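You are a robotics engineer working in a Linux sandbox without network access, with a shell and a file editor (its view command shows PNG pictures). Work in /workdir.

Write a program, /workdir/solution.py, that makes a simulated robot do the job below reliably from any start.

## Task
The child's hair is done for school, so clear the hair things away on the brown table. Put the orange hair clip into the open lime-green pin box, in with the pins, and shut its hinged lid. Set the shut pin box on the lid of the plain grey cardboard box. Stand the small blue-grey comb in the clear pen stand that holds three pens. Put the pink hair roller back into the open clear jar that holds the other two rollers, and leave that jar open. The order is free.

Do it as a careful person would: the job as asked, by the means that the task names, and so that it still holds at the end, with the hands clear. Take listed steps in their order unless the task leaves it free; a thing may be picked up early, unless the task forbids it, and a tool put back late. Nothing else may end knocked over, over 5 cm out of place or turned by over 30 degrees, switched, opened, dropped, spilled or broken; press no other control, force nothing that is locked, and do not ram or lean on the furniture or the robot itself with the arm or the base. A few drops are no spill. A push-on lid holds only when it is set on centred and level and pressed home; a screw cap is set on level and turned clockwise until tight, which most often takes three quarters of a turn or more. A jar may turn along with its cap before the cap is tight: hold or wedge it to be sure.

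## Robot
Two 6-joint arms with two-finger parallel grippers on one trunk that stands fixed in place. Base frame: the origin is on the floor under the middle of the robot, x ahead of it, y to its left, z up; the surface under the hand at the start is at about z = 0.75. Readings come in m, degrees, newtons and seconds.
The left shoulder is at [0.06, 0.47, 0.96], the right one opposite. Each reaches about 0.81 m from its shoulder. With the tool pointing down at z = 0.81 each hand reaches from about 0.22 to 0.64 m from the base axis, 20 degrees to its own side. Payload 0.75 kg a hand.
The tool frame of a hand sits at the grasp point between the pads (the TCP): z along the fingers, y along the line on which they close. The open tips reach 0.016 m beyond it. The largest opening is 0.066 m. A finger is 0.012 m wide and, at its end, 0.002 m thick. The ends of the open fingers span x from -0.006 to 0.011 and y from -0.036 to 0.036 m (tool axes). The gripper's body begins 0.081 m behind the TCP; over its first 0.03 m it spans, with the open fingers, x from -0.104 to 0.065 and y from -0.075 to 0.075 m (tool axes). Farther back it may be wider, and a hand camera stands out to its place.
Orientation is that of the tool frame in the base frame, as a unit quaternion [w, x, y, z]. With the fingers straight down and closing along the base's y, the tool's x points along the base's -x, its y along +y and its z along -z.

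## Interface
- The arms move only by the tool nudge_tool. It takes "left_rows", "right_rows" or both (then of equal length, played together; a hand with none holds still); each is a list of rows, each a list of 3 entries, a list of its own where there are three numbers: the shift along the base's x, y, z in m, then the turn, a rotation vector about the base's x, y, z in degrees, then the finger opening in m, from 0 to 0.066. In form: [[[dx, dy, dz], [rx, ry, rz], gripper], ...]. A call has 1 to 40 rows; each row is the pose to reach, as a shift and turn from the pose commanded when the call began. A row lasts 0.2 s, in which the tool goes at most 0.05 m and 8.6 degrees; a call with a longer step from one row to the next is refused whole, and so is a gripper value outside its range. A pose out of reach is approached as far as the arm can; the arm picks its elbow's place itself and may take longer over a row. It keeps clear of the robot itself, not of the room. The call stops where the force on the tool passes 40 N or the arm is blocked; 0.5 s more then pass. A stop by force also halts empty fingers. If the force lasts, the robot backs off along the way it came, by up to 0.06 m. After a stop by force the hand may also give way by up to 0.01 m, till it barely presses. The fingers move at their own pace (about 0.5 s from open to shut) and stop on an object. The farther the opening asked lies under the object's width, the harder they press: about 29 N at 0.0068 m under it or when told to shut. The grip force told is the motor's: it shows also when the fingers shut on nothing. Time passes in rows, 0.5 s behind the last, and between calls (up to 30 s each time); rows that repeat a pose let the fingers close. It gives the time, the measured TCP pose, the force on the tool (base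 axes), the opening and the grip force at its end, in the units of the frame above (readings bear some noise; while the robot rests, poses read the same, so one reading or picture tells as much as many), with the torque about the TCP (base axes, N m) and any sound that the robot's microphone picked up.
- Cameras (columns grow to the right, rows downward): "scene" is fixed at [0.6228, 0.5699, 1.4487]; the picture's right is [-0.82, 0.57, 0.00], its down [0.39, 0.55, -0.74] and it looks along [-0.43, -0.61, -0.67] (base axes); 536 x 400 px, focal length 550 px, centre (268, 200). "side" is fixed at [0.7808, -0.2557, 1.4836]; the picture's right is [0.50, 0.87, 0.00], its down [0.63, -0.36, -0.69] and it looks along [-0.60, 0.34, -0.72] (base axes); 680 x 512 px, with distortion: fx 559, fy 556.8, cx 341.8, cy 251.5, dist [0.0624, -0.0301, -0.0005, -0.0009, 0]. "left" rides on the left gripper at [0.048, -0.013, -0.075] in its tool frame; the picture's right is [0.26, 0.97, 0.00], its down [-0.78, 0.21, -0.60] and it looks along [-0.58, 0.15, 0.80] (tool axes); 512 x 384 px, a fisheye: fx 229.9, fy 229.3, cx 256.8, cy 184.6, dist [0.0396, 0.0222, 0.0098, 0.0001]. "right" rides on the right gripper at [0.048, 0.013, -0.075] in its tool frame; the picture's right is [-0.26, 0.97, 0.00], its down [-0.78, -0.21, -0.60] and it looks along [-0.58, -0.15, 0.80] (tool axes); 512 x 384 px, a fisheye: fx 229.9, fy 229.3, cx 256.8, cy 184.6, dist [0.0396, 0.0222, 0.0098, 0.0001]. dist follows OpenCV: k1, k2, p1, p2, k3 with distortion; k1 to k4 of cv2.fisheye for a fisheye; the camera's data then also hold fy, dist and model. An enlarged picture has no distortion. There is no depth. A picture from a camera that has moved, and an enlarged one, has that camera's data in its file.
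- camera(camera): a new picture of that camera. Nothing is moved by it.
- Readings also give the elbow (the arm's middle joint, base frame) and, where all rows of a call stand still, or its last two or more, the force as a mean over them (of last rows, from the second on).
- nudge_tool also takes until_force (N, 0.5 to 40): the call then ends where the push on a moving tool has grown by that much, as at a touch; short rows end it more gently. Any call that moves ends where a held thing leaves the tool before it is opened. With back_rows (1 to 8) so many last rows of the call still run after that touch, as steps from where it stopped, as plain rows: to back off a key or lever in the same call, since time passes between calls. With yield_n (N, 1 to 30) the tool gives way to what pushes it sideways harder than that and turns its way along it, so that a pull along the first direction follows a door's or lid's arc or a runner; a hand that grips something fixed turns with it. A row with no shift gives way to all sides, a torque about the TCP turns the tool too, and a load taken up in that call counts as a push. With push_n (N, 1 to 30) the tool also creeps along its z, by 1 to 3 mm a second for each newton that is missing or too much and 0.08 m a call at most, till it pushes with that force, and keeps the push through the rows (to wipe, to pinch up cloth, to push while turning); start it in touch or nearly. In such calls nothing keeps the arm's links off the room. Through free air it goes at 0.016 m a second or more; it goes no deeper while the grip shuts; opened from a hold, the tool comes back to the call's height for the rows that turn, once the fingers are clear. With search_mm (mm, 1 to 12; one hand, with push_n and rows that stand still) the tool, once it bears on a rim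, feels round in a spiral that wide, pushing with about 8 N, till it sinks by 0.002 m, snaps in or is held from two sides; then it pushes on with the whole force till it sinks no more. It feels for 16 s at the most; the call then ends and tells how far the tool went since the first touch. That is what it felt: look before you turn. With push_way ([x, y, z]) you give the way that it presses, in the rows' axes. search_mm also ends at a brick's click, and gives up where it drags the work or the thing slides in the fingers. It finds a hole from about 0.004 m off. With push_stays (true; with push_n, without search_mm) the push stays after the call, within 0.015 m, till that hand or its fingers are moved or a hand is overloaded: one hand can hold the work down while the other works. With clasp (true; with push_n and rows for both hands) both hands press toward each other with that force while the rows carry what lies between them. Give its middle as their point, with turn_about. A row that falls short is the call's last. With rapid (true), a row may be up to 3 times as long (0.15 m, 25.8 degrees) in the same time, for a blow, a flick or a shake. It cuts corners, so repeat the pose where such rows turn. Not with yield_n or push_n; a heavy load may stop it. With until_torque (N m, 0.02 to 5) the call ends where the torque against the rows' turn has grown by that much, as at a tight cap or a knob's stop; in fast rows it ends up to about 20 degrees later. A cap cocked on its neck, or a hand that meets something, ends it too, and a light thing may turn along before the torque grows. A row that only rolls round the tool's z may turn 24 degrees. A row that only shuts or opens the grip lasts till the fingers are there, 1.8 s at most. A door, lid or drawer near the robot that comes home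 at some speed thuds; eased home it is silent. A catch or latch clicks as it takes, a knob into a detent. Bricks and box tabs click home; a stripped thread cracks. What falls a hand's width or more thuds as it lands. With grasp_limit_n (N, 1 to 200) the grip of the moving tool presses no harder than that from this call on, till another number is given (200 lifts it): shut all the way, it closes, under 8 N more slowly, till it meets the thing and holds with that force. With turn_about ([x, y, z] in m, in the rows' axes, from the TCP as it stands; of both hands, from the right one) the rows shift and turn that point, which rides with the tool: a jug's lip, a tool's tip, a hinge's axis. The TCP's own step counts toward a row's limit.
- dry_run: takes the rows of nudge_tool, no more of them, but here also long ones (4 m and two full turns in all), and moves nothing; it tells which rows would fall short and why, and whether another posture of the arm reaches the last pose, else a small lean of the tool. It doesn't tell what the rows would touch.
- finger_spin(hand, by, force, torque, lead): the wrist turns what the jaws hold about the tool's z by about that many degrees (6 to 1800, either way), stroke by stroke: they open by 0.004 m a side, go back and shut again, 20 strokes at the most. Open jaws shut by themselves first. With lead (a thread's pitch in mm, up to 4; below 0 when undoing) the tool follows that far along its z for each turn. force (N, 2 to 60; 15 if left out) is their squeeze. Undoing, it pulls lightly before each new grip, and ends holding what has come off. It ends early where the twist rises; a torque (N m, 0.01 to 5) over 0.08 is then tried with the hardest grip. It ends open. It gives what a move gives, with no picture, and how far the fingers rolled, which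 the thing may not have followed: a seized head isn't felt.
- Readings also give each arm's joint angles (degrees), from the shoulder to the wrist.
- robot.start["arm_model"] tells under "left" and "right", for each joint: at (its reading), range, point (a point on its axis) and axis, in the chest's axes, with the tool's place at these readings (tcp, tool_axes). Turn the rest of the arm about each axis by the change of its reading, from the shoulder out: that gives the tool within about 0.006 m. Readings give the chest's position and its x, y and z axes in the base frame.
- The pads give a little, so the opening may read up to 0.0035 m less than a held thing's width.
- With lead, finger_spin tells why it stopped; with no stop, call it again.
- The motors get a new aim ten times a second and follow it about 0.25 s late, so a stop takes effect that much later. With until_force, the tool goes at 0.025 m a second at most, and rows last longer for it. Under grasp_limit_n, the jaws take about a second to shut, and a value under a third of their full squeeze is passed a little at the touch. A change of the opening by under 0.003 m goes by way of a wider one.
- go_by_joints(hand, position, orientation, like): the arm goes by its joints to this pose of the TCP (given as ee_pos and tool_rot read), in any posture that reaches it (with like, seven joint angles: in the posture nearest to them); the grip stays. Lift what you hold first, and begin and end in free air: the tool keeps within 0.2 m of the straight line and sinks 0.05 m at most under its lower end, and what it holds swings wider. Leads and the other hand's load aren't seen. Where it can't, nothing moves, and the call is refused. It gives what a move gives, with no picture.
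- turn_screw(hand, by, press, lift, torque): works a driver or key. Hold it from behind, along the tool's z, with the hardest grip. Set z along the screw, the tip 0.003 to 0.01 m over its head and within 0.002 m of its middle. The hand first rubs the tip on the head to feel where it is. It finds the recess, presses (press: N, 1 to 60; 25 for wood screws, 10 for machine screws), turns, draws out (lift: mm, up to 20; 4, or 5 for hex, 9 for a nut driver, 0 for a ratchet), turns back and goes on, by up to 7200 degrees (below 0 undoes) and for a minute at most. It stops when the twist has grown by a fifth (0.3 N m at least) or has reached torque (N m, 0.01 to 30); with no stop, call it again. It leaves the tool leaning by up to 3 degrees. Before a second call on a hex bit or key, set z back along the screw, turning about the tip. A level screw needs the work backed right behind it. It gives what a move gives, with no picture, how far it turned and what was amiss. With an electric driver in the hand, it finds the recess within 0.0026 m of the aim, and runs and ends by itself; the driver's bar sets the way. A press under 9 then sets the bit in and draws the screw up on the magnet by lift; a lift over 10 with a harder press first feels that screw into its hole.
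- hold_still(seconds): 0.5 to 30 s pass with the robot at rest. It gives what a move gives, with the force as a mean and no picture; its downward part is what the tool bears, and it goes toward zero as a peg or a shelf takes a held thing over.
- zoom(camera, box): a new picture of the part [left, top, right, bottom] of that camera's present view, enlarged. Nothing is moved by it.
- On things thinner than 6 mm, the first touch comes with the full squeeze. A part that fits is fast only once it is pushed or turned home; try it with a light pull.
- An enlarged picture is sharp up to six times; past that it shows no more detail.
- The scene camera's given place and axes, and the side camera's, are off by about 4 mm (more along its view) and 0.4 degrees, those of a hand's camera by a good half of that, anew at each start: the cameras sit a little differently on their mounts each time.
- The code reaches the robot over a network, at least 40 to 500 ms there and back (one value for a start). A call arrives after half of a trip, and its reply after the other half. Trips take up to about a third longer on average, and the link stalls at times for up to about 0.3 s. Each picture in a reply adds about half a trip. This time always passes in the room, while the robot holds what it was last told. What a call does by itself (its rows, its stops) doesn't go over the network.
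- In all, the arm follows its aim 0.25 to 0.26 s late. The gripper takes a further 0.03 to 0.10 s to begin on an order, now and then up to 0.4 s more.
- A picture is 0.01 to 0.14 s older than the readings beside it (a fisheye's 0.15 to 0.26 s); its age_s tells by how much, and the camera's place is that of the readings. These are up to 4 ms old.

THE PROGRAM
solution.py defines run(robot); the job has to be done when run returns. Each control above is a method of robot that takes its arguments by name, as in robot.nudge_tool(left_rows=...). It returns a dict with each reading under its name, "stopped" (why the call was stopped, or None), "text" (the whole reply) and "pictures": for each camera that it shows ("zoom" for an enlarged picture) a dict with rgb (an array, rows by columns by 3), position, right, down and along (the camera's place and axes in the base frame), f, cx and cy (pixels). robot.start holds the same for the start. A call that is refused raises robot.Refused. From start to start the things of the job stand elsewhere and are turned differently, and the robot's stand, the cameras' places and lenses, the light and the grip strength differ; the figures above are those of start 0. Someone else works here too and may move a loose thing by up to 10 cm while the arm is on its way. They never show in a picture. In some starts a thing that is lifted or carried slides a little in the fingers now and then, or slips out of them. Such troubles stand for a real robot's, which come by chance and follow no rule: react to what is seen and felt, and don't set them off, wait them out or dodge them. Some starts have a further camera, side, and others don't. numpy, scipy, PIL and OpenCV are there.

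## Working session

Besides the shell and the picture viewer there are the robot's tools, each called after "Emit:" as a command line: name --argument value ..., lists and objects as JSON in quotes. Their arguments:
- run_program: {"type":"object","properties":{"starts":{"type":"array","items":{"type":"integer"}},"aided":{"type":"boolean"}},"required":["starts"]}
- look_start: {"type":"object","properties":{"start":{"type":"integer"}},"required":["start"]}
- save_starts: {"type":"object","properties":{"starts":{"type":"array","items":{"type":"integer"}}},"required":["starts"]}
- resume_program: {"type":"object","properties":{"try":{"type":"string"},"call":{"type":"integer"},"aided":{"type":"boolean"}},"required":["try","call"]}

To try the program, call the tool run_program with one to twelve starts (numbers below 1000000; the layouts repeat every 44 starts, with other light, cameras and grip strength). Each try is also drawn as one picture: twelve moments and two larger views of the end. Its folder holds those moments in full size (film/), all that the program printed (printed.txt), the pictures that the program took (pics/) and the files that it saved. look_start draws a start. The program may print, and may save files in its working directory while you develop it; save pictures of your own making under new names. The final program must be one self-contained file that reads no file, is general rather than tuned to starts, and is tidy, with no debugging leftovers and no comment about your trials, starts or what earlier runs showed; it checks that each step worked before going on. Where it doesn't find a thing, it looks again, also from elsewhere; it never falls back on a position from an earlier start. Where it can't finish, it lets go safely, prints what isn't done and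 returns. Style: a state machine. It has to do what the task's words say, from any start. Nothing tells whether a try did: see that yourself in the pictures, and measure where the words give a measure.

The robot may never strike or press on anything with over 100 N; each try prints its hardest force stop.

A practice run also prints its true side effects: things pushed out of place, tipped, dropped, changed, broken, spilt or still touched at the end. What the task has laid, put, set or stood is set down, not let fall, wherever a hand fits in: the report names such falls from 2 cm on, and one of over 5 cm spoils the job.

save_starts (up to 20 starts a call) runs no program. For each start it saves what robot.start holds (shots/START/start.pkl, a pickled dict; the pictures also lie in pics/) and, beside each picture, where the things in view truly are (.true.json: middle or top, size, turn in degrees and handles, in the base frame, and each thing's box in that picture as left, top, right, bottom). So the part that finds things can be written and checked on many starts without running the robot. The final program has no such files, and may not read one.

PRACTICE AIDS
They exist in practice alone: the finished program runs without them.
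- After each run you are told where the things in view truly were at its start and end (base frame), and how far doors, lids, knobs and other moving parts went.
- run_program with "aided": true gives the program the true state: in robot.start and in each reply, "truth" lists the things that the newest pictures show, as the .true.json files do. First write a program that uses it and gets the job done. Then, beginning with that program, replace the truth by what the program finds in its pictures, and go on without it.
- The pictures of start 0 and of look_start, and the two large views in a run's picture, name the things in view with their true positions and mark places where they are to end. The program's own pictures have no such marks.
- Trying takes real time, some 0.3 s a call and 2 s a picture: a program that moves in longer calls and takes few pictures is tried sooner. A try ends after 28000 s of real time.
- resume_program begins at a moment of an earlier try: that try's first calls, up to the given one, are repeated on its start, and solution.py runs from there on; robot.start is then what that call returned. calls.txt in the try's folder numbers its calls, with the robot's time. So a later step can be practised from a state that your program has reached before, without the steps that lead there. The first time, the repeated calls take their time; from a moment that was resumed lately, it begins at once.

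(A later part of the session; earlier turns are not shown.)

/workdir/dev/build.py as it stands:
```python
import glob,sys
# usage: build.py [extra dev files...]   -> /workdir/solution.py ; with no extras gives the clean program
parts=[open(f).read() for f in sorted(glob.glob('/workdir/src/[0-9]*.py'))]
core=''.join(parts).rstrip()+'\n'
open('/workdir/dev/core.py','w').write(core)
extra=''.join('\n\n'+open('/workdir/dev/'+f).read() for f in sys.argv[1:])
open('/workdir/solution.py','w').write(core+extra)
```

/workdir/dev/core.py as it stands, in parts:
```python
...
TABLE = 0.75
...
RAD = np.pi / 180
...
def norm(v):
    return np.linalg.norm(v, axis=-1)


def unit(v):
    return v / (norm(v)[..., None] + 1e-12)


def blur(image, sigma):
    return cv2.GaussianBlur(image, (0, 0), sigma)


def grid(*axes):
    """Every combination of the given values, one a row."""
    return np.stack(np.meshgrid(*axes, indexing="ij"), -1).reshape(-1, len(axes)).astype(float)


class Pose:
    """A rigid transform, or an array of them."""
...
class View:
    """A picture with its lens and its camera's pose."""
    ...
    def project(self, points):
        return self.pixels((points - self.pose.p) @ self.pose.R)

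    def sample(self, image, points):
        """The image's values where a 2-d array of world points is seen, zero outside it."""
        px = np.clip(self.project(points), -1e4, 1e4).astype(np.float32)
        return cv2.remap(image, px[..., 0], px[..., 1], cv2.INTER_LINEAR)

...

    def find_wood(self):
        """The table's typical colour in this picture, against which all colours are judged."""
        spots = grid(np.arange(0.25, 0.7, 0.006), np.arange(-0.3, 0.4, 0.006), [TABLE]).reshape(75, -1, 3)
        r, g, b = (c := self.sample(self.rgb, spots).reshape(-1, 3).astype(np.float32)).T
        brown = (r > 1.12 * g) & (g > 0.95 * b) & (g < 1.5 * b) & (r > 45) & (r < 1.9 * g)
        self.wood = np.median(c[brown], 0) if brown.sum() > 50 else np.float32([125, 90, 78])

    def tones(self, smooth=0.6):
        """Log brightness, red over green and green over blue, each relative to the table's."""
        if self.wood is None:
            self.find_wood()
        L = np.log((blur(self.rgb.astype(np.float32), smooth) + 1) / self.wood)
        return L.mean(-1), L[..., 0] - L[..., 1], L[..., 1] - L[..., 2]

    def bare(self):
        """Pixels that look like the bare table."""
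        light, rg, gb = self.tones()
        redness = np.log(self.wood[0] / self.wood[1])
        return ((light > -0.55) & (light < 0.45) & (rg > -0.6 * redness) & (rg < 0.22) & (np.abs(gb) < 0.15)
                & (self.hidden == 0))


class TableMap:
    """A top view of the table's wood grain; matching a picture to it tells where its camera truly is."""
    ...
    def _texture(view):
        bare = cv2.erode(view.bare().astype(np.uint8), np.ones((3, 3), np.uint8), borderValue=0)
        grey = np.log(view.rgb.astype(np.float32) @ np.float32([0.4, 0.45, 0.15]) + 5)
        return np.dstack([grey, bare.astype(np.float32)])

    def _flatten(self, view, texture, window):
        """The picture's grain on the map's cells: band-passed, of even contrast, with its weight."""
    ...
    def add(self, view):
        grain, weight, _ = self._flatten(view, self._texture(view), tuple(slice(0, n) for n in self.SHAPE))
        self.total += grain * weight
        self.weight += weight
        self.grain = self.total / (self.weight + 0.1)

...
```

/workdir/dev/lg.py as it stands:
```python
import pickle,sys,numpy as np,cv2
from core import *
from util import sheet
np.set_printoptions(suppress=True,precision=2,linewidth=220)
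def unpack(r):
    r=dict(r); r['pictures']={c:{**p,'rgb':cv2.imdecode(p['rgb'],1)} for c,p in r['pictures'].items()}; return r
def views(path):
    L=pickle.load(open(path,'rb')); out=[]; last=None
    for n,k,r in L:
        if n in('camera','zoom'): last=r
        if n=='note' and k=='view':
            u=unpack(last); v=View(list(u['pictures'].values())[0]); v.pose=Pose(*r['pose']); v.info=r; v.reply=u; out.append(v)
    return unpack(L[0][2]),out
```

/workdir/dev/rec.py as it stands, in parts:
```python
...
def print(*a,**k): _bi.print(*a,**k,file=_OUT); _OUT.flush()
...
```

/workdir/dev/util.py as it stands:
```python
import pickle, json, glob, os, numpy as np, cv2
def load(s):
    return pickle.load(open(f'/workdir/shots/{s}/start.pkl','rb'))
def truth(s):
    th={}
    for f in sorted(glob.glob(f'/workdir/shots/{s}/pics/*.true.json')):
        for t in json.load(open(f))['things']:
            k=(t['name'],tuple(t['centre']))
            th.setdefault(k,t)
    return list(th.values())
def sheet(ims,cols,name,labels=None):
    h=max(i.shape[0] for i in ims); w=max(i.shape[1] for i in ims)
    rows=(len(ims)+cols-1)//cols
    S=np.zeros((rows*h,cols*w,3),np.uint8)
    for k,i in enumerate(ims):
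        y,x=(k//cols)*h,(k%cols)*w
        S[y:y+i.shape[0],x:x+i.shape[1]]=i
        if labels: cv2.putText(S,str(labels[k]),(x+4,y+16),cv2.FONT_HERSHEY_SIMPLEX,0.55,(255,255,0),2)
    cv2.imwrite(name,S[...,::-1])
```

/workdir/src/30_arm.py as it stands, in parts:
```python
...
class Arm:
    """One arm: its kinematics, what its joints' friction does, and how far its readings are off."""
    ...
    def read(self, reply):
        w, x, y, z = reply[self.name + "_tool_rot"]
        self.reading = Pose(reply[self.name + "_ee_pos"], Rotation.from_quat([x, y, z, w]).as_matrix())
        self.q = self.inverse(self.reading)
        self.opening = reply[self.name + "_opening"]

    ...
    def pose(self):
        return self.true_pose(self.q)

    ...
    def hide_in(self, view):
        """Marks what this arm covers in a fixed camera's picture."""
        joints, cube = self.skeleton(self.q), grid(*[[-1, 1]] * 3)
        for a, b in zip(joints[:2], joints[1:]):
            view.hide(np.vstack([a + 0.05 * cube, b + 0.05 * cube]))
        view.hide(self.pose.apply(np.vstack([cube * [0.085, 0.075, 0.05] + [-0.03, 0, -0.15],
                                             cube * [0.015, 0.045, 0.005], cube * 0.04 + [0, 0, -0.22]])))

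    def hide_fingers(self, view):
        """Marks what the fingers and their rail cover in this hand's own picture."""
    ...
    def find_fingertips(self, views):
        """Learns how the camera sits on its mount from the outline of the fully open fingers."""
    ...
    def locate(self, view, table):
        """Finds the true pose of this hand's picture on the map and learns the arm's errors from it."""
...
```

```bash
cd /workdir; cat runs/015_start27/out.txt | cut -c1-200; cd dev; python3 -c "
from lg import *
s,V=views('../runs/015_start27/log.pkl')
ims=[];lab=[]
for v in V:
    if v.info.get('hand')=='left':
        im=v.rgb.copy(); b=v.bare(); o=im.copy(); o[~b]//=3
        ims+= [im,o]; lab+=[v.info['name'],str(v.wood)]
sheet(ims[:8],4,'../v/a.png',lab[:8])
"
```

```text
  goto left [ 0.4 -0.8  2.7] rev [ 0.5 -0.8  0.5 -0.5 -0.5  0.5] dq [ 59.8 -35.8  47.2  -0.1 -12.   59.6] miss [ 2.3 -2.7 -3.1 -4.6  1.3  0.2]
  goto right [-0.4 -0.5  4.5] rev [-0.5 -0.8  0.5  0.  -0.5 -0.5] dq [-59.8 -35.7  42.2   0.   -7.  -59.8] miss [-4.7 -6.  -4.1  3.5  3.3 -7.1]
  goto right [-0.5 -1.4 -4.3] rev [ 1.   1.  -1.  -0.5  0.   1. ] dq [ 61.6  34.8 -27.6  -0.4  -6.5  61.8] miss [ 1.2  2.1  5.5 -2.8 -2.6  2.7]
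look right survey True 0.62 [ 8.9 -8.8  2.2] [-0.6 -2.1  2.7] 0.4s
  goto right [-2.   1.8 -0. ] rev [-1.  0.  0.  1.  1. -1.] dq [ -33.3    7.8  -11.4    2.4    3.6 -106.1] miss [ 2.2  0.9 -1.2  2.1  3.9  2.9]
look right survey True 0.70 [-4.7  2.1 -0.1] [-0.5  0.1 -0.3] 0.3s
mount [2.9 2.2 0.1]
  goto right [-0.8  0.8  2.2] rev [ 1.  0.  0.  0. -1.  1.] dq [ 14.3  29.1 -33.8   0.   -6.2  46.1] miss [ 1.3 -6.8  8.9 -0.5 -7.7 -1.3]
  goto right [ 1.1  0.1 -1. ] rev [-1.  0.  1.  0.  0.  0.] dq [-0.1  2.6  7.2  0.  -9.2  0.2] miss [-0.6  2.4 -2.6 -0.2 -0.3  2.4]
look right pin box True 0.74 [-3.1 -2.4 -3.4] [ 0.  -0.   0.5] 0.3s
  goto right [-0.4 -0.7 -3.6] rev [ 0.  0. -1.  0.  1.  0.] dq [  0.   -1.  -10.7  -0.   11.7   0.2] miss [-0.8  3.   0.9  1.4  0.4 -2.6]
  goto right [2.1 2.1 7.8] rev [0. 0. 0. 0. 0. 0.] dq [-9.9  1.1  0.   0.   8.5  0.2] miss [ 1.6 -4.3 -6.8 -2.8  0.4  3.2]
  goto right [-2.2 -2.4 -4.3] rev [ 0.  0.  1.  0. -1. -1.] dq [ -0.2  -0.4  13.7   0.3 -12.3  -0.3] miss [-1.2 -2.3 13.   1.  -7.6 -4.8]
look right orange hair clip True 0.83 [ 0.1 -0.7 -1.4] [ 0.   0.2 -0.1] 0.3s
  goto right [-0.1 -1.   0.6] rev [ 1.  0. -1. -1.  1.  1.] dq [  0.2   1.  -14.6  -0.2  13.1   0.5] miss [-0.2  2.5 -5.7 -1.3  6.8  3.5]
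  goto right [2.1 1.1 1.2] rev [ 0. -1.  0.  0. -1. -1.] dq [18.3 -2.3 -5.9 -0.1 -2.1 -0.3] miss [ -1.4   4.9 -11.    1.1   2.9  -0.5]
  goto right [-3.  -1.3 -1.7] rev [0. 1. 1. 0. 0. 1.] dq [  0.1  -1.1  13.8  -0.1 -12.4   0.1] miss [ 1.8 -1.1  4.5 -0.7  3.   2.6]
look right hair roller True 0.72 [ 0.  -0.1  0.7] [ 0.2 -0.1 -0. ] 0.3s
  goto right [0.6 0.1 2.2] rev [-1.  0. -1.  0.  0. -1.] dq [-0.2  8.2 -4.5  0.  -3.7 -0.2] miss [ -0.   -9.1  14.2  -1.  -13.1  -2.5]
look right hair roller low True 0.69 [ 0.  -1.3 -0.6] [-0.1  0.2 -0. ] 0.3s
  goto right [-1.5 -0.1 -5.3] rev [ 1. -1.  0.  1.  1.  1.] dq [  0.2  -6.4 -10.5   0.1  16.9   0.2] miss [-0.3  4.5  1.   3.6  1.7  2.8]
right errors [ 1.3 -0.1  0.6 -2.6 -0.4 -1.1] [ 4.5 -5.4  3. ] [0.  0.2 0.2] [3.3 2.2 0.3] [-0.2 -0.3]
  goto right [5.2 0.7 9.3] rev [-1.  0.  1.  0. -1.  0.] dq [-50.3 -74.3  83.9  -0.   -0.7   0.6] miss [  1.2   5.7 -21.9   0.2  10.6  -2.7]
  goto left [ 0.2  1.6 -2.3] rev [-1.  1. -1.  1.  0. -1.] dq [-61.4  34.4 -27.7   0.5  -6.3 -61.2] miss [-1.8  0.6  3.6  5.8 -0.9 -1.5]
look left survey False 0.45 [-0.5 -1.1  0.3] [-0.2 -0.  -0.1] 0.5s
  goto left [-2.2 -0.2  2. ] rev [ 1.  0.  0. -1.  1.  1.] dq [ 34.    7.8 -11.4  -0.5   3.4 108.9] miss [ 0.1 -2.7  0.2 -3.2  4.3 -1.7]
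look left survey False 0.45 [ 0.1 -0.5 -0.4] [-0.   0.1 -0.1] 0.9s
mount [ 2.7 -1.8 -4. ]
  goto left [ 0.1  0.3 -0.5] rev [-1.  0.  1.  1. -1. -1.] dq [-33.3   7.6   6.    0.4 -13.9 -47.5] miss [-0.1 -2.5  5.   0.8 -6.1  4.5]
  goto left [-0.2 -0.9 -0. ] rev [ 0.  0.  0. -1.  0.  0.] dq [  0.    3.1   7.3  -0.1 -10.   -0.5] miss [-1.4 -0.1  0.1  1.3 -2.   0.3]
look left fine comb False 0.45 [-0.  -0.2 -0.3] [-0.   0.1 -0. ] 0.4s
  goto left [ 0.3  1.2 -0.4] rev [1. 0. 0. 0. 0. 1.] dq [ 0.1  6.9  1.1  0.  -8.   0.1] miss [ 1.  -0.3  1.5  0.1 -0.  -0.4]
look left fine comb low False 0.45 [ 0.3 -0.3 -0.4] [-0.  0. -0.] 0.5s
  goto left [-0.4 -1.2 -1.6] rev [-1. -1. -1.  0.  1. -1.] dq [-0.1 -9.9 -8.9 -0.  18.9 -0.3] miss [ 0.6  3.8 -3.  -3.9  1.  -0. ]
  goto left [-0.1  1.1  3.3] rev [1. 1. 0. 1. 0. 0.] dq [ 18.3  20.4 -52.9   0.4  32.4   0. ] miss [ 0.1 -8.2  8.8  1.7 -4.9 -3.1]
  goto left [ 0.5 -0.  -3.3] rev [ 0. -1.  1. -1. -1.  1.] dq [  1.1  -4.5  23.3  -0.2 -18.4  61.4] miss [  0.5  12.6 -16.3  -0.4  14.2   2.5]
look left roller jar False 0.45 [ 0.  -0.8 -0.3] [ 0.1  0.  -0.1] 0.6s
  goto left [-1.3 -0.2 -0.1] rev [-1.  0.  0.  0.  0. -1.] dq [  -2.2   -1.5    2.     0.    -1.6 -122.5] miss [-2.3 -6.  10.8  2.9 -8.6 -0.5]
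look left roller jar False 0.45 [ 0.1  0.2 -0.2] [-0.1  0.  -0. ] 0.5s
  goto left [ 1.2 -0.2  1. ] rev [ 1.  1. -1.  0.  1.  1.] dq [  1.3   6.  -25.4  -0.2  19.8  61.1] miss [ 2.5 -1.9  1.6 -4.7 -3.9 -2.2]
  goto left [ 2.1 -0.9  2.3] rev [ 0. -1.  1.  1. -1.  0.] dq [  3.3 -33.2  52.6   0.5 -19.    0.2] miss [ -1.4   5.1 -11.4   4.3   7.9   2.8]
  goto left [-1.6  0.1 -1. ] rev [ 0.  1.  0. -1.  0.  0.] dq [  1.6   0.9  13.9  -0.4 -14.9  61.2] miss [ 1.  -0.2  2.4 -4.5 -0.1 -1.7]
look left pen stand False 0.45 [-0.1 -0.5 -0.3] [ 0.1  0.  -0.1] 0.4s
  goto left [ 2.8 -0.3  3.2] rev [-1. -1. -1.  1.  0. -1.] dq [  -3.    -0.1   -0.2    0.4   -0.  -122.8] miss [-0.8 -4.  -0.7  6.1 -4.5  2.8]
look left pen stand False 0.45 [-0.4  0.1 -0.3] [-0.   0.1  0. ] 0.5s
  goto left [-1.7 -0.5 -1.7] rev [ 1.  0.  0. -1.  1.  1.] dq [  1.5  -1.  -12.8  -0.5  14.6  61.2] miss [-0.3  2.8 -0.5 -3.4  3.9 -2.7]
  goto left [-0.4  0.2 -0.7] rev [ 0.  1.  0.  1. -1.  0.] dq [  9.2  18.5 -17.3   0.3 -21.8   0.3] miss [-0.3 -0.6  2.3  0.9 -1.5  3.9]
  goto left [0.3 1.5 2.4] rev [ 0.  0.  0. -1.  1. -1.] dq [  0.   17.8 -23.2  -0.1  15.4  -0.4] miss [ 1.  -4.4  3.8  1.  -1.3 -4. ]
look left gift box lid False 0.45 [ 0.3 -0.1 -0.4] [-0.  0. -0.] 0.4s
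  goto left [-0.1 -1.8 -5.1] rev [-1. -1.  1.  0. -1.  1.] dq [ -0.1 -17.4  22.8  -0.  -15.2   0.3] miss [ 0.1  8.8 -6.6 -5.1  5.   5.7]
left errors [0. 0. 0. 0. 0. 0.] [0. 0. 0.] [0. 0. 0.] [ 2.7 -1.8 -4. ] [0. 0.]
  goto left [2.3 1.5 2.8] rev [ 1.  0.  0.  1.  1. -1.] dq [ 29.6 -56.7  51.8   0.5  24.1  -0.5] miss [-0.5 -1.5 -4.2  4.6 -2.3 -4.1]
side 0.7883074 [ 4.4 -4.2  3.1 -0.  -0.2  0.1]
real 124 s, cpu 8 s, calls 54
```

View /workdir/v/a.png

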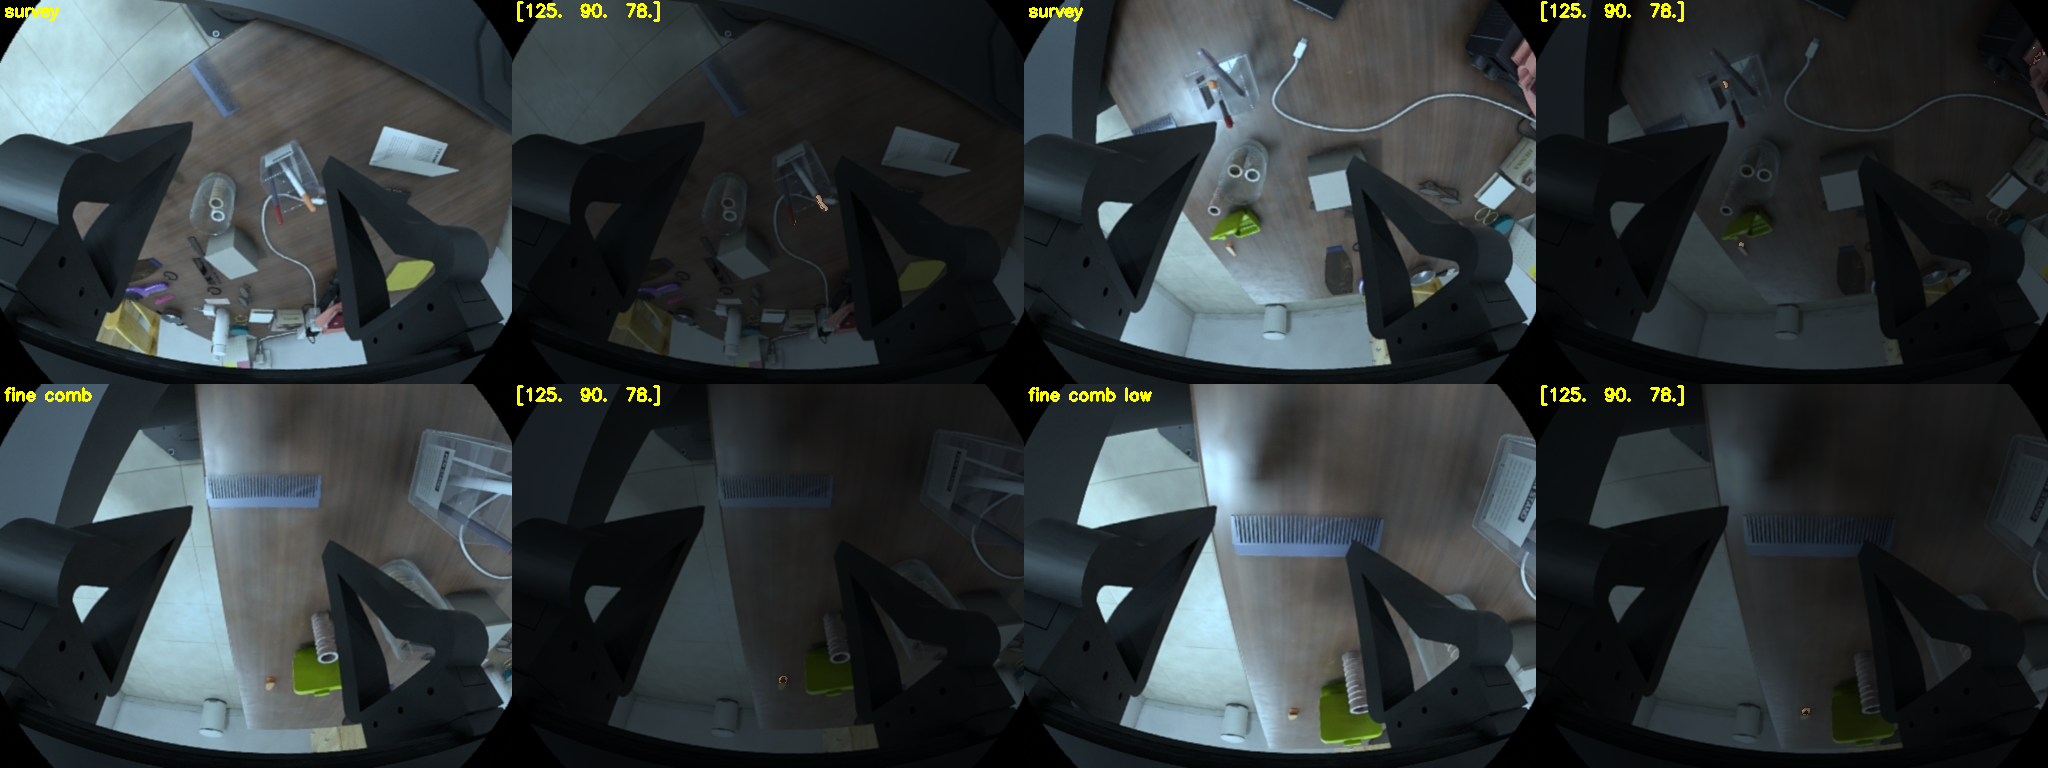

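```bash
cd /workdir/dev; cat > t4.py <<'E'
from lg import *
from util import *
rows=[]
for s in range(60):
    st=load(s); T={t['name']:t for t in truth(s)}
    for c,p in st['pictures'].items():
        v=View(p)
        if c in('left','right'):
            a=Arm(type('R',(),{'start':st}),c); a.hide_fingers(v)
        spots = grid(np.arange(0.25, 0.7, 0.006), np.arange(-0.3, 0.4, 0.006), [TABLE]).reshape(75, -1, 3)
        col=v.sample(blur(v.rgb,1),spots).reshape(-1,3).astype(float); ok=v.sample(1-v.hidden,spots).ravel()>0
        col=col[ok&(col.min(1)>25)]
        if len(col)<100: continue
        rg=np.log(col[:,0]/col[:,1]); lo,hi=np.percentile(rg,[50,85]); w=np.median(col[(rg>=lo)&(rg<=hi)],0)
        g=T.get('gift box lid'); gc=[np.nan]*3
        if g and c in('scene','side'):
            X=np.array([[[g['centre'][0],g['centre'][1],0.813]]]); gc=v.sample(blur(v.rgb,1.5),X)[0,0].astype(float)
        rows.append((s,c,*w,np.log(w[0]/w[1]),np.log(w[1]/w[2]),np.log(gc[0]/gc[1]),np.log(gc[1]/gc[2]),*np.percentile(rg,[10,30])))
for c in('scene','side','left','right'):
    A=np.array([r[2:] for r in rows if r[1]==c]); print(c,len(A)); print(np.nanpercentile(A,[0,10,50,90,100],axis=0))
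    if c in('scene','side'): print(' wood-grey',np.nanpercentile(A[:,3:5]-A[:,5:7],[0,10,50,90,100],axis=0).T)
E
python3 t4.py 2>&1 | grep -v Warn
```

```text
  return fnb._ureduce(a,
scene 60
[[ 97.    72.    56.     0.15   0.06  -0.02   0.    -0.05   0.05]
 [104.45  82.9   70.     0.19   0.09   0.02   0.03   0.02   0.08]
 [124.    98.    84.     0.23   0.15   0.07   0.07   0.07   0.13]
 [156.1  120.1  103.3    0.31   0.23   0.09   0.12   0.1    0.19]
 [173.   143.   133.     0.33   0.29   0.12   0.14   0.12   0.23]]
 wood-grey [[0.11 0.13 0.17 0.22 0.27]
 [0.03 0.04 0.07 0.13 0.17]]
side 60
[[ 92.    68.    54.     0.1    0.01  -0.01  -0.01  -0.02   0.  ]
 [101.    79.    65.9    0.17   0.09   0.01   0.03   0.03   0.07]
 [123.    93.    79.5    0.26   0.18   0.06   0.07   0.07   0.14]
 [147.1  119.1  103.2    0.33   0.23   0.11   0.11   0.11   0.23]
 [168.   142.   127.     0.37   0.26   0.15   0.17   0.16   0.29]]
 wood-grey [[0.11 0.13 0.2  0.23 0.29]
 [0.02 0.04 0.1  0.14 0.19]]
left 60
[[ 79.    60.    49.     0.01   0.02    nan    nan  -0.19  -0.17]
 [ 91.8   71.8   59.8    0.23   0.13    nan    nan   0.02   0.08]
 [114.5   87.    74.5    0.27   0.17    nan    nan   0.06   0.16]
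 [151.2  118.2   96.2    0.31   0.22    nan    nan   0.12   0.26]
 [191.   146.   125.     0.36   0.27    nan    nan   0.16   0.32]]
right 60
[[ 71.    60.5   48.5    0.12   0.11    nan    nan  -0.03   0.02]
 [110.    82.9   65.9    0.23   0.14    nan    nan   0.02   0.06]
 [128.5   97.    80.     0.28   0.19    nan    nan   0.09   0.18]
 [147.3  112.    94.2    0.33   0.23    nan    nan   0.17   0.26]
 [184.   146.   122.     0.35   0.29    nan    nan   0.21   0.31]]
```

```bash
cd /workdir; python3 - <<'E'
p='src/20_view.py'; s=open(p).read()
a=s.index('    def find_wood'); b=s.index('    def tones')
s=s[:a]+'''    def find_wood(self):
        """The table's typical colour in this picture, against which all colours are judged."""
        spots = grid(np.arange(0.25, 0.7, 0.006), np.arange(-0.3, 0.4, 0.006), [TABLE]).reshape(75, -1, 3)
        colours = self.sample(blur(self.rgb, 1) * (1 - self.hidden[..., None]), spots).reshape(-1, 3)
        colours = np.float32(colours[colours.min(1) > 25])
        self.wood = np.float32([125, 97, 82])
        if len(colours) > 50:
            by_redness = colours[np.argsort(colours[:, 0] / colours[:, 1])]
            self.wood = np.median(by_redness[int(0.55 * len(colours)):int(0.85 * len(colours))], 0)

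'''+s[b:]
s=s.replace('''        redness = np.log(self.wood[0] / self.wood[1])
        return ((light > -0.55) & (light < 0.45) & (rg > -0.6 * redness) & (rg < 0.22) & (np.abs(gb) < 0.15)
                & (self.hidden == 0))''','''        return (light > -0.55) & (light < 0.45) & (rg > -0.16) & (rg < 0.22) & (np.abs(gb) < 0.15) & (self.hidden == 0)''')
open(p,'w').write(s)
E
python3 dev/build.py; cd dev; cat > reloc.py <<'E'
# replays the pictures of a collection log through the present localisation; rewrites the noted poses
from lg import *
import sys
def reloc(path,verbose=True):
    L=pickle.load(open(path,'rb')); st=unpack(L[0][2]); R=type('R',(),{'start':st})
    arms={h:Arm(R,h) for h in('left','right')}; table=TableMap(); out=[]; V={h:[View(st['pictures'][h])] for h in arms}; ms=[]
    for i,(n,k,r) in enumerate(L):
        if n=='nudge_tool':
            for h,a in arms.items():
                q=a.q; a.read(r); tr=np.abs(a.q-q)
                a.error_cov[range(6), range(6)] += (0.12 * RAD) ** 2 * np.minimum(tr / (15 * RAD), 3)
                a.error_cov[range(6, 9), range(6, 9)] += 0.0004 ** 2 * min(tr.max() / (15 * RAD), 3)
        if n=='camera':
            u=unpack(r); c=k['camera']; v=View(u['pictures'][c]); v.reply=u
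            name=L[i+1][2]['name'] if i+1<len(L) and L[i+1][0]=='note' else c
            v.info={'name':name}
            if c in arms:
                a=arms[c]; b=a.pose; ok=a.locate(v,table); ms.append(table.match)
                if name=='survey':
                    if ok: table.add(v)
                    V[c].append(v)
                    if len(V[c])==3: a.find_fingertips(V[c])
                v.info.update(hand=c,ok=ok,tool=(a.pose.p,a.pose.R))
            else:
                for a in arms.values(): a.hide_in(v)
                if c=='side':
                    f=table.locate(v,np.diag([0.007**2]*3+[(0.6*RAD)**2]*3)); ms.append(table.match)
                    if not f: continue
                    v.pose=f[0]
                table.add(v)
            out.append(v)
    if verbose: print(path,np.array(ms))
    return st,out
if __name__=='__main__':
    import glob
    D={}
    for p in sorted(glob.glob('../runs/01[45]_*/log.pkl')):
        st,V=reloc(p); s=int(p.split('start')[1].split('/')[0])
        D[s]=(st['truth'],[dict(pic={**list(v.reply['pictures'].values())[0],'rgb':cv2.imencode('.png',v.rgb)[1]},pose=(v.pose.p,v.pose.R),hidden=np.packbits(v.hidden),info=v.info,truth=v.reply.get('truth')) for v in V])
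    for s,d in D.items(): pickle.dump(d,open(f'../v/set{s}.pkl','wb'))
E
python3 reloc.py
```

```text
../runs/014_start0/log.pkl [0.78 0.83 0.82 0.82 0.86 0.8  0.71 0.83 0.78 0.82 0.75 0.8  0.82 0.64]
../runs/015_start14/log.pkl [0.72 0.8  0.79 0.86 0.8  0.79 0.74 0.73 0.82 0.79 0.76 0.78 0.78 0.78 0.83 0.81]
../runs/015_start20/log.pkl [0.67 0.75 0.79 0.81 0.78 0.78 0.69 0.72 0.66 0.64 0.63 0.67 0.74 0.77 0.76 0.83]
../runs/015_start27/log.pkl [0.45 0.52 0.67 0.78 0.56 0.52 0.45 0.68 0.45 0.45 0.52 0.52 0.63 0.66 0.81 0.76]
../runs/015_start3/log.pkl [0.78 0.82 0.83 0.83 0.86 0.85 0.71 0.68 0.7  0.64 0.67 0.71 0.65 0.77 0.83 0.82]
../runs/015_start4/log.pkl [0.72 0.77 0.77 0.75 0.76 0.74 0.7  0.7  0.67 0.65 0.65 0.68 0.76 0.78 0.69 0.48]
../runs/015_start5/log.pkl [0.68 0.69 0.81 0.85 0.83 0.81 0.74 0.58 0.82 0.78 0.79 0.77 0.72 0.73 0.8  0.45]
../runs/015_start9/log.pkl [0.81 0.81 0.71 0.87 0.76 0.74 0.74 0.56 0.78 0.73 0.7  0.73 0.74 0.74 0.81 0.62]
```

```bash
cd /workdir/dev; cat > t5.py <<'E'
from reloc import *
st,V=reloc('../runs/015_start27/log.pkl')
ims=[];lab=[]
for v in [V[1],V[2],V[3],V[8],V[9],V[10]]:
    im=v.rgb.copy(); b=v.bare(); o=im.copy(); o[~b]=(o[~b]*[0.3,0.3,1]).astype(np.uint8)
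    ims+= [o]; lab+=[v.info['name']+str(v.wood)]
sheet(ims,3,'../v/a.png',lab)
E
python3 t5.py
```

```text
../runs/015_start27/log.pkl [0.45 0.52 0.67 0.78 0.56 0.52 0.45 0.68 0.45 0.45 0.52 0.52 0.63 0.66 0.81 0.76]
```

View /workdir/v/a.png

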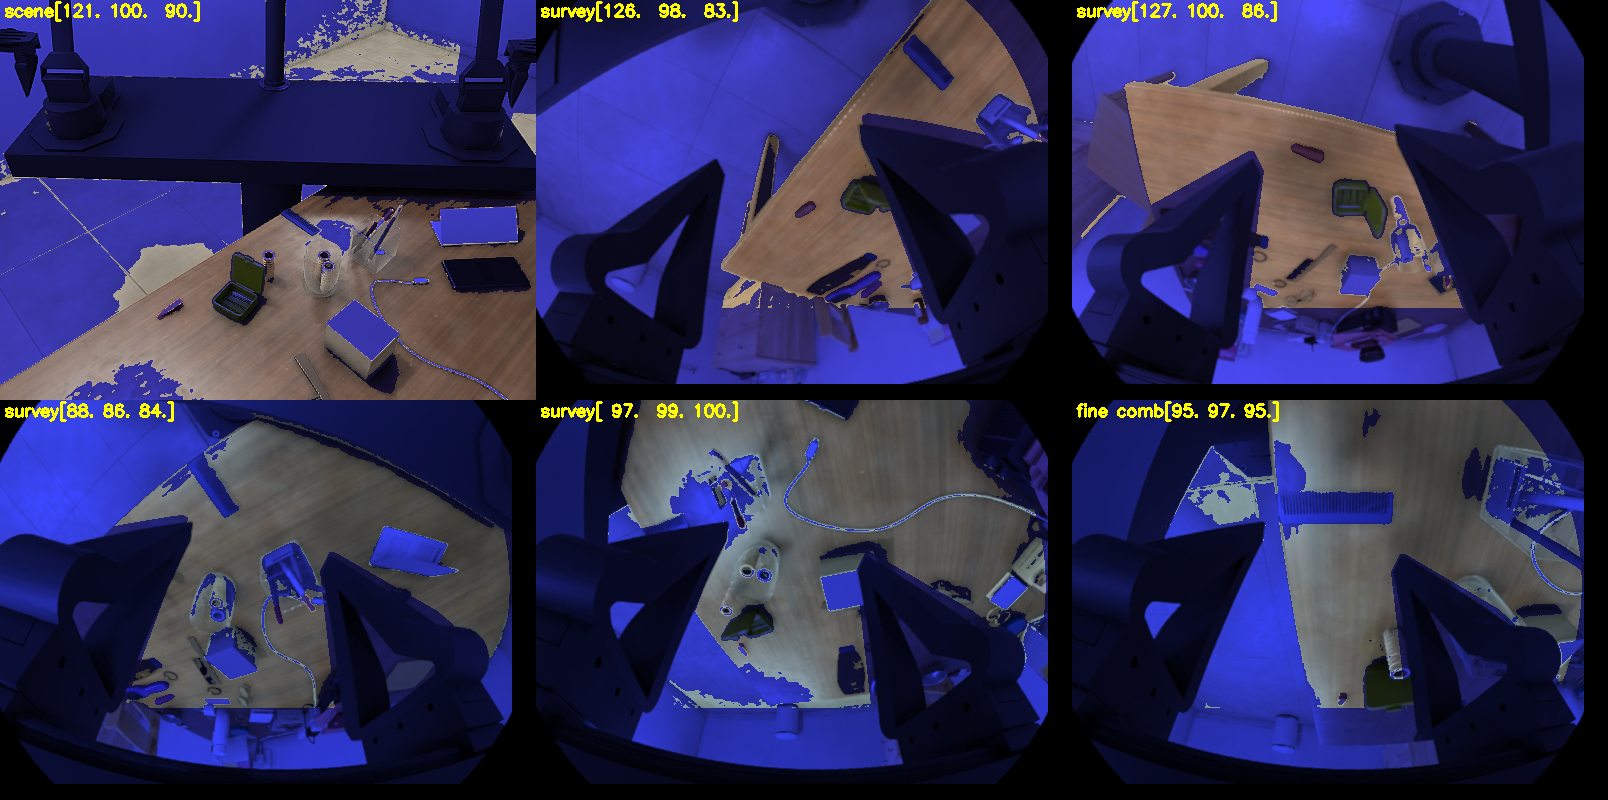

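```bash
cd /workdir; python3 - <<'E'
p='src/20_view.py'; s=open(p).read()
s=s.replace('''        grain, weight, _ = self._flatten(view, self._texture(view), tuple(slice(0, n) for n in self.SHAPE))
''','''        grain, weight, points = self._flatten(view, self._texture(view), tuple(slice(0, n) for n in self.SHAPE))
        brown = view.sample(np.float32(view.bare() & (view.tones(1.5)[1] > -0.07)), points) > 0.9
        brown = cv2.morphologyEx(np.uint8(brown & (weight > 0)), cv2.MORPH_OPEN, np.ones((13, 13), np.uint8))
        _, labels, stats, _ = cv2.connectedComponentsWithStats(brown)
        if len(stats) < 2:
            return
        large = np.isin(labels, 1 + np.flatnonzero(stats[1:, 4] > 0.25 * stats[1:, 4].max()))
        top = cv2.fillConvexPoly(np.zeros(self.SHAPE, np.uint8), cv2.convexHull(cv2.findNonZero(np.uint8(large))), 1)
        weight *= cv2.erode(top, np.ones((7, 7), np.uint8))
''')
open(p,'w').write(s)
E
python3 dev/build.py; cd dev; python3 reloc.py
```

```text
../runs/014_start0/log.pkl [0.79 0.83 0.81 0.82 0.87 0.84 0.7  0.84 0.78 0.83 0.77 0.81 0.81 0.63]
../runs/015_start14/log.pkl [0.78 0.79 0.77 0.87 0.83 0.82 0.79 0.74 0.83 0.8  0.75 0.79 0.78 0.8  0.84 0.81]
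../runs/015_start20/log.pkl [0.7  0.84 0.8  0.88 0.79 0.79 0.69 0.72 0.67 0.64 0.65 0.67 0.73 0.78 0.79 0.91]
../runs/015_start27/log.pkl [0.52 0.68 0.71 0.82 0.67 0.64 0.56 0.73 0.63 0.54 0.6  0.65 0.67 0.77 0.81 0.82]
../runs/015_start3/log.pkl [0.81 0.82 0.85 0.83 0.87 0.85 0.8  0.7  0.75 0.69 0.71 0.74 0.71 0.79 0.84 0.82]
../runs/015_start4/log.pkl [0.72 0.77 0.78 0.75 0.77 0.74 0.7  0.7  0.66 0.65 0.66 0.68 0.76 0.78 0.7  0.49]
../runs/015_start5/log.pkl [0.69 0.71 0.8  0.86 0.83 0.82 0.77 0.6  0.82 0.77 0.78 0.75 0.7  0.75 0.78 0.45]
../runs/015_start9/log.pkl [0.81 0.81 0.71 0.87 0.76 0.74 0.74 0.55 0.78 0.74 0.7  0.72 0.74 0.74 0.81 0.62]
```

```bash
cd /workdir/dev; cat > t6.py <<'E'
from lg import *
from util import *
out=[]
for s in range(60):
    st=load(s); R=type('R',(),{'start':st}); arms=[Arm(R,h) for h in('left','right')]
    t=TableMap(); v=View(st['pictures']['scene'])
    for a in arms: a.hide_in(v)
    t.add(v); m=[]
    for a in arms:
        v=View(st['pictures'][a.name]); ok=a.locate(v,t); m.append(t.match if a.reading.p[1]>-0.5 else np.nan)
        if ok: t.add(v)
    v=View(st['pictures']['side'])
    for a in arms: a.hide_in(v)
    t.locate(v,np.diag([0.007**2]*3+[(0.6*RAD)**2]*3)); m.append(t.match)
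    out.append(m)
    if np.nanmin(m)<0.55: print(s,np.array(m))
print(np.nanpercentile(out,[0,5,20,50],axis=0))
E
time python3 t6.py
```

```text
1 [0.45 0.45 0.57]
4 [0.57 0.83 0.52]
13 [0.5  0.69 0.81]
18 [0.52 0.81 0.85]
24 [0.45  nan 0.82]
25 [0.51  nan 0.84]
27 [0.45 0.48 0.79]
34 [0.45  nan 0.81]
47 [0.81 0.89 0.54]
51 [0.49 0.55 0.72]
54 [0.45 0.68 0.61]
57 [0.55 0.68 0.74]
[[0.45 0.45 0.52]
 [0.45 0.61 0.56]
 [0.57 0.76 0.61]
 [0.67 0.83 0.76]]
real	3m14.714s
user	3m32.598s
sys	0m7.009s
```

```bash
cd /workdir/dev; cat >> lg.py <<'E'
SETS=(0,3,4,5,9,14,20,27)
def dataset(s):
    tr,D=pickle.load(open(f'/workdir/v/set{s}.pkl','rb')); V=[]
    for d in D:
        v=View({**d['pic'],'rgb':cv2.imdecode(d['pic']['rgb'],1)}); v.pose=Pose(*d['pose']); v.info=d['info']; v.truth=d['truth']
        v.hidden=np.unpackbits(d['hidden'])[:v.hidden.size].reshape(v.hidden.shape); V.append(v)
    from util import truth
    T={}
    for t in truth(s):
        n=t['name']
        if n=='hair roller' and t['foot_top_z'][0]>0.752: n='jar roller'
        T.setdefault(n,[]).append(t)
    return T,V
def crop(v,X,size,px=320):
    """virtual pinhole crop looking at X, size metres across; returns image and the virtual view"""
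    X=np.asarray(X,float); z=unit(X-v.pose.p); x=unit(np.cross(v.pose.R[:,1],z)); R=np.stack([x,np.cross(z,x),z],1); d=norm(X-v.pose.p)
    g=(np.arange(px)-px/2+0.5)*size/px; P=X+g[None,:,None]*R[:,0]+g[:,None,None]*R[:,1]
    w=View(dict(rgb=np.zeros((px,px,3),np.uint8),position=v.pose.p,right=R[:,0],down=R[:,1],along=R[:,2],f=d*px/size,cx=px/2,cy=px/2))
    pp=v.project(P).astype(np.float32); w.rgb=cv2.remap(v.rgb,pp[...,0],pp[...,1],cv2.INTER_CUBIC); w.P=P
    return w
def dots(w,pts,col=(255,255,0)):
    for p in w.project(pts):
        if np.abs(p).max()<2000: cv2.circle(w.rgb,tuple(np.int32(p*16).tolist()),10,col,-1,cv2.LINE_AA,4)
E
python3 - <<'E'
from lg import *
ims=[];lab=[]
for n,size,z in (('pin box',0.14,0.78),('orange hair clip',0.08,0.756),('pen stand',0.15,0.82),('roller jar',0.11,0.83)):
    for s in (0,3,5,14,27):
        T,V=dataset(s); v=[v for v in V if v.info['name']==n][0]
        X=np.array(T[n][0]['centre']); X[2]=z
        ims.append(crop(v,X,size,360).rgb); lab.append(s)
sheet(ims,5,'../v/a.png',lab)
E
```

```text
(no output)
```

View /workdir/v/a.png

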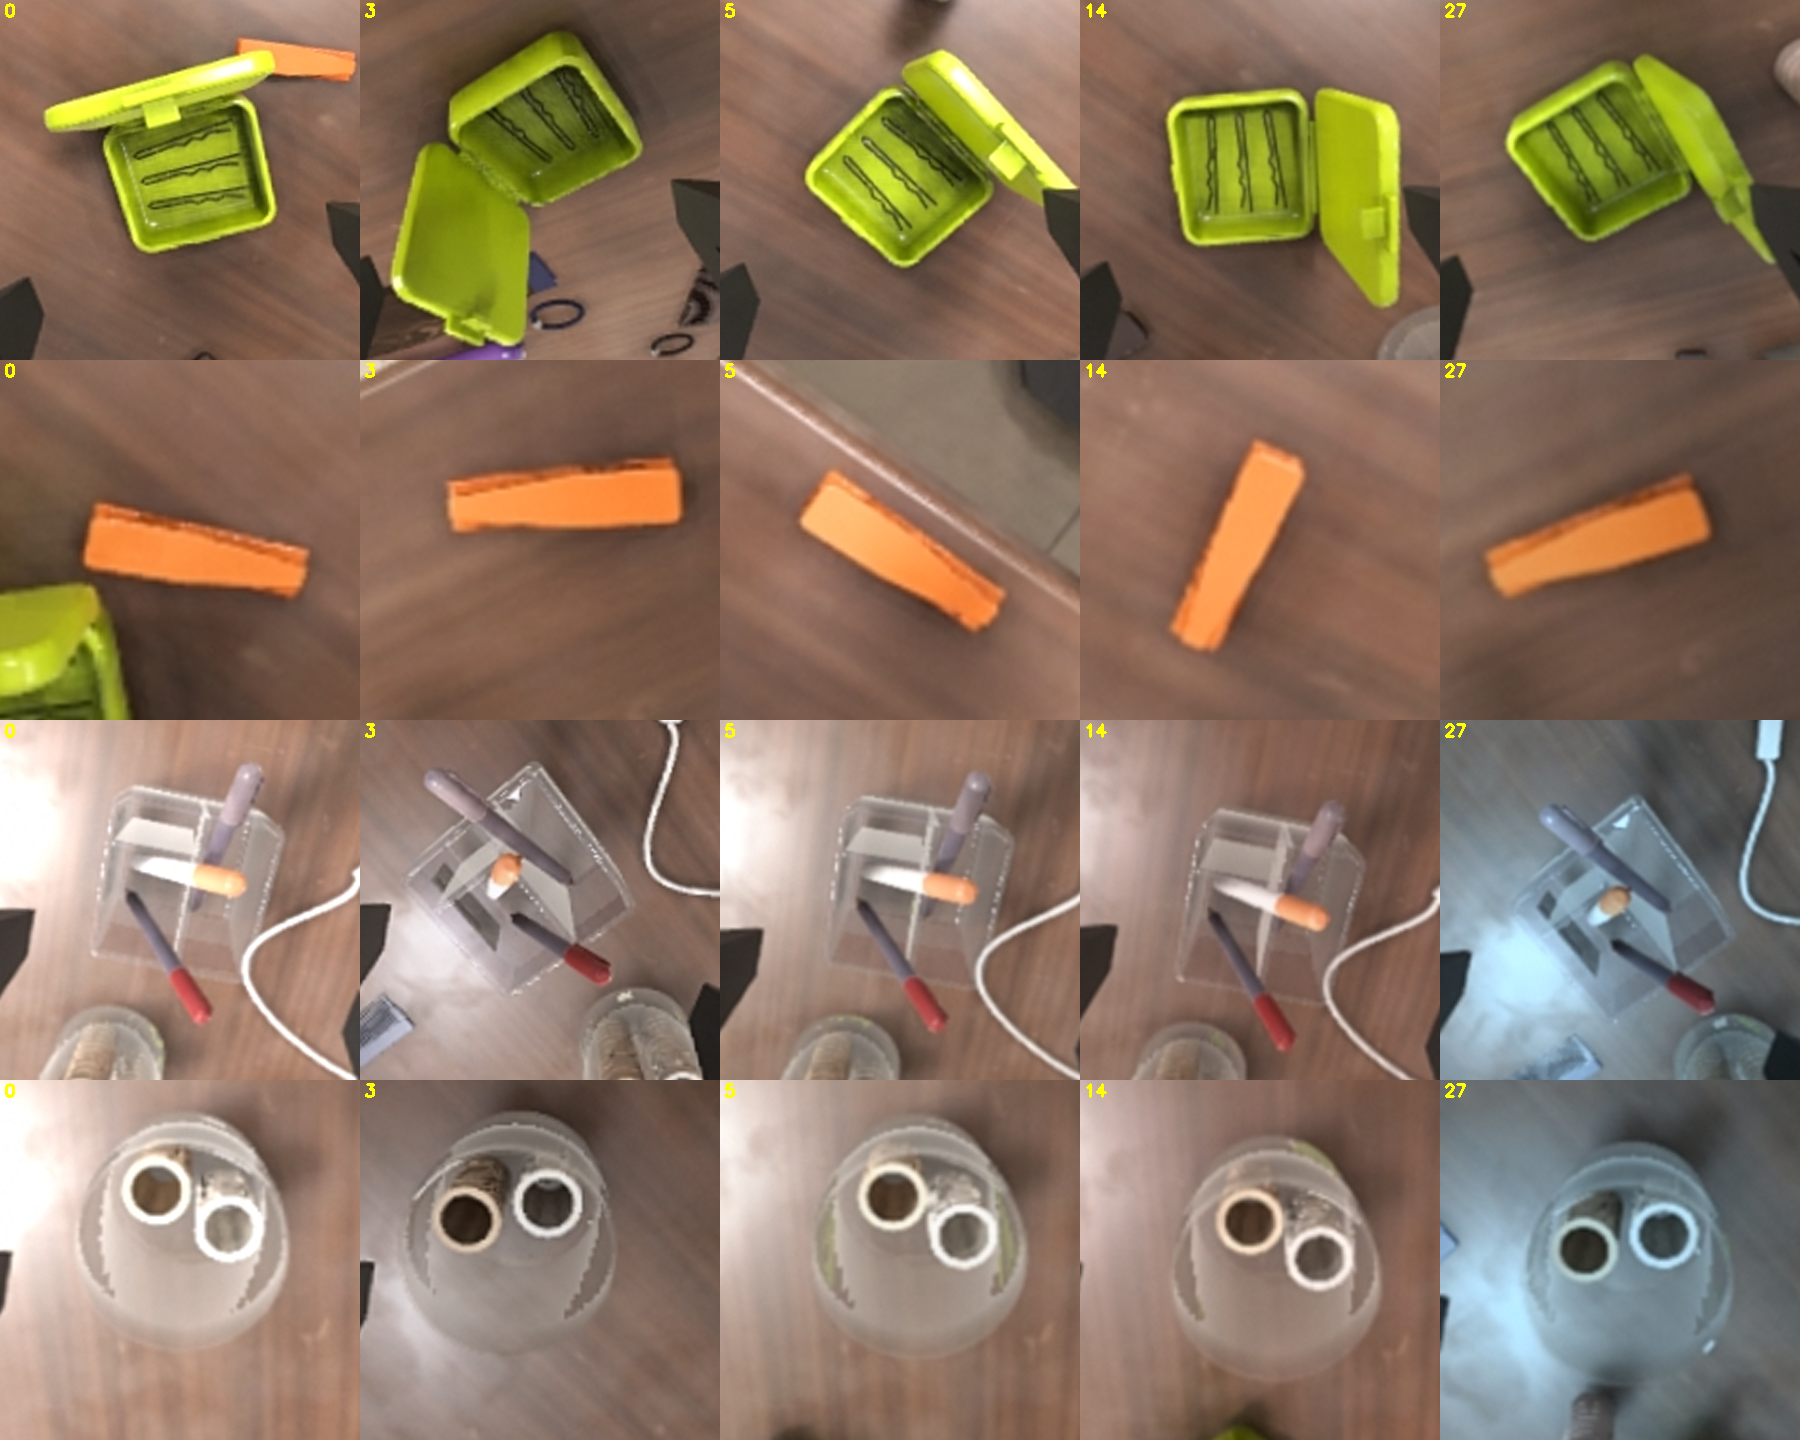

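```bash
cd /workdir/dev; python3 - <<'E'
from lg import *
ims=[];lab=[]
xs,ys=np.arange(0.18,0.74,0.0015),np.arange(-0.35,0.45,0.0015)
for s in (0,27):
    T,V=dataset(s); W=[v for v in V if v.info['name']=='survey']+[V[1]]
    if s==0:
        for n in ('pin box','pin box lid','orange hair clip','fine comb','gift box lid','gift box','roller jar','pen stand','pen'):
            for t in T.get(n,[]): print(t)
    for z,kind in ((0.752,'rgb'),(0.812,'rgb'),(0.79,'rg')):
        P=grid(xs,ys,[z]).reshape(len(xs),len(ys),3); tot=0;wt=0
        for v in W:
            l,rg,gb=v.tones(); m=np.float32(v.hidden==0)
            im=np.float32(v.rgb/v.wood*[125,97,82]) if kind=='rgb' else np.dstack([128+600*rg,128+600*gb,128+0*l])
            w=v.sample(m,P); tot=tot+v.sample(np.float32(im),P)*w[...,None]; wt=wt+w
        ims.append(np.uint8(np.clip(tot/(wt[...,None]+1e-3),0,255))[::-1,::-1]); lab.append((s,z))
sheet(ims,3,'../v/a.png',lab)
E
```

```text
{'name': 'pin box', 'centre': [0.397, -0.107, 0.76], 'size': [0.063, 0.057, 0.02], 'yaw': 137.0, 'tilt': 0, 'foot_top_z': [0.75, 0.77], 'box': [69, 58, 122, 115]}
{'name': 'pin box lid', 'centre': [0.37, -0.136, 0.799], 'handles': [[0.367, -0.14, 0.831]], 'moves': 'turns', 'axis': [0.74, -0.68, 0.0], 'pivot': [0.376, -0.129, 0.77], 'now': 101.1, 'shut_open': [0.0, 115.0], 'box': [38, 48, 92, 93]}
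{'name': 'orange hair clip', 'centre': [0.334, -0.096, 0.751], 'size': [0.05, 0.012, 0.002], 'yaw': -64.0, 'tilt': 0, 'foot_top_z': [0.75, 0.752], 'box': [94, 38, 121, 57]}
{'name': 'fine comb', 'centre': [0.251, 0.2, 0.751], 'size': [0.029, 0.003, 0.098], 'yaw': -90.0, 'tilt': 90, 'foot_top_z': [0.75, 0.753], 'box': [286, -2, 338, 71]}
{'name': 'gift box lid', 'centre': [0.54, 0.04, 0.811], 'size': [0.072, 0.092, 0.005], 'yaw': -90.0, 'tilt': 0, 'foot_top_z': [0.808, 0.813], 'box': [144, 171, 186, 219]}
{'name': 'roller jar', 'centre': [0.4, 0.1, 0.794], 'size': [0.067, 0.067, 0.089], 'yaw': -90.0, 'tilt': 0, 'foot_top_z': [0.75, 0.839], 'box': [183, 89, 238, 154]}
{'name': 'pen stand', 'centre': [0.42, 0.23, 0.788], 'size': [0.069, 0.069, 0.077], 'yaw': -90.0, 'tilt': 0, 'foot_top_z': [0.75, 0.827], 'box': [266, 118, 330, 187]}
{'name': 'pen', 'centre': [0.413, 0.203, 0.811], 'size': [0.008, 0.008, 0.122], 'yaw': -91.0, 'tilt': 21, 'foot_top_z': [0.753, 0.87], 'box': [276, 125, 286, 185]}
{'name': 'pen', 'centre': [0.413, 0.236, 0.812], 'size': [0.008, 0.008, 0.126], 'yaw': -87.0, 'tilt': 23, 'foot_top_z': [0.752, 0.873], 'box': [293, 132, 316, 194]}
{'name': 'pen', 'centre': [0.43, 0.242, 0.808], 'size': [0.008, 0.008, 0.135], 'yaw': -89.0, 'tilt': 38, 'foot_top_z': [0.752, 0.864], 'box': [272, 143, 329, 192]}
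```

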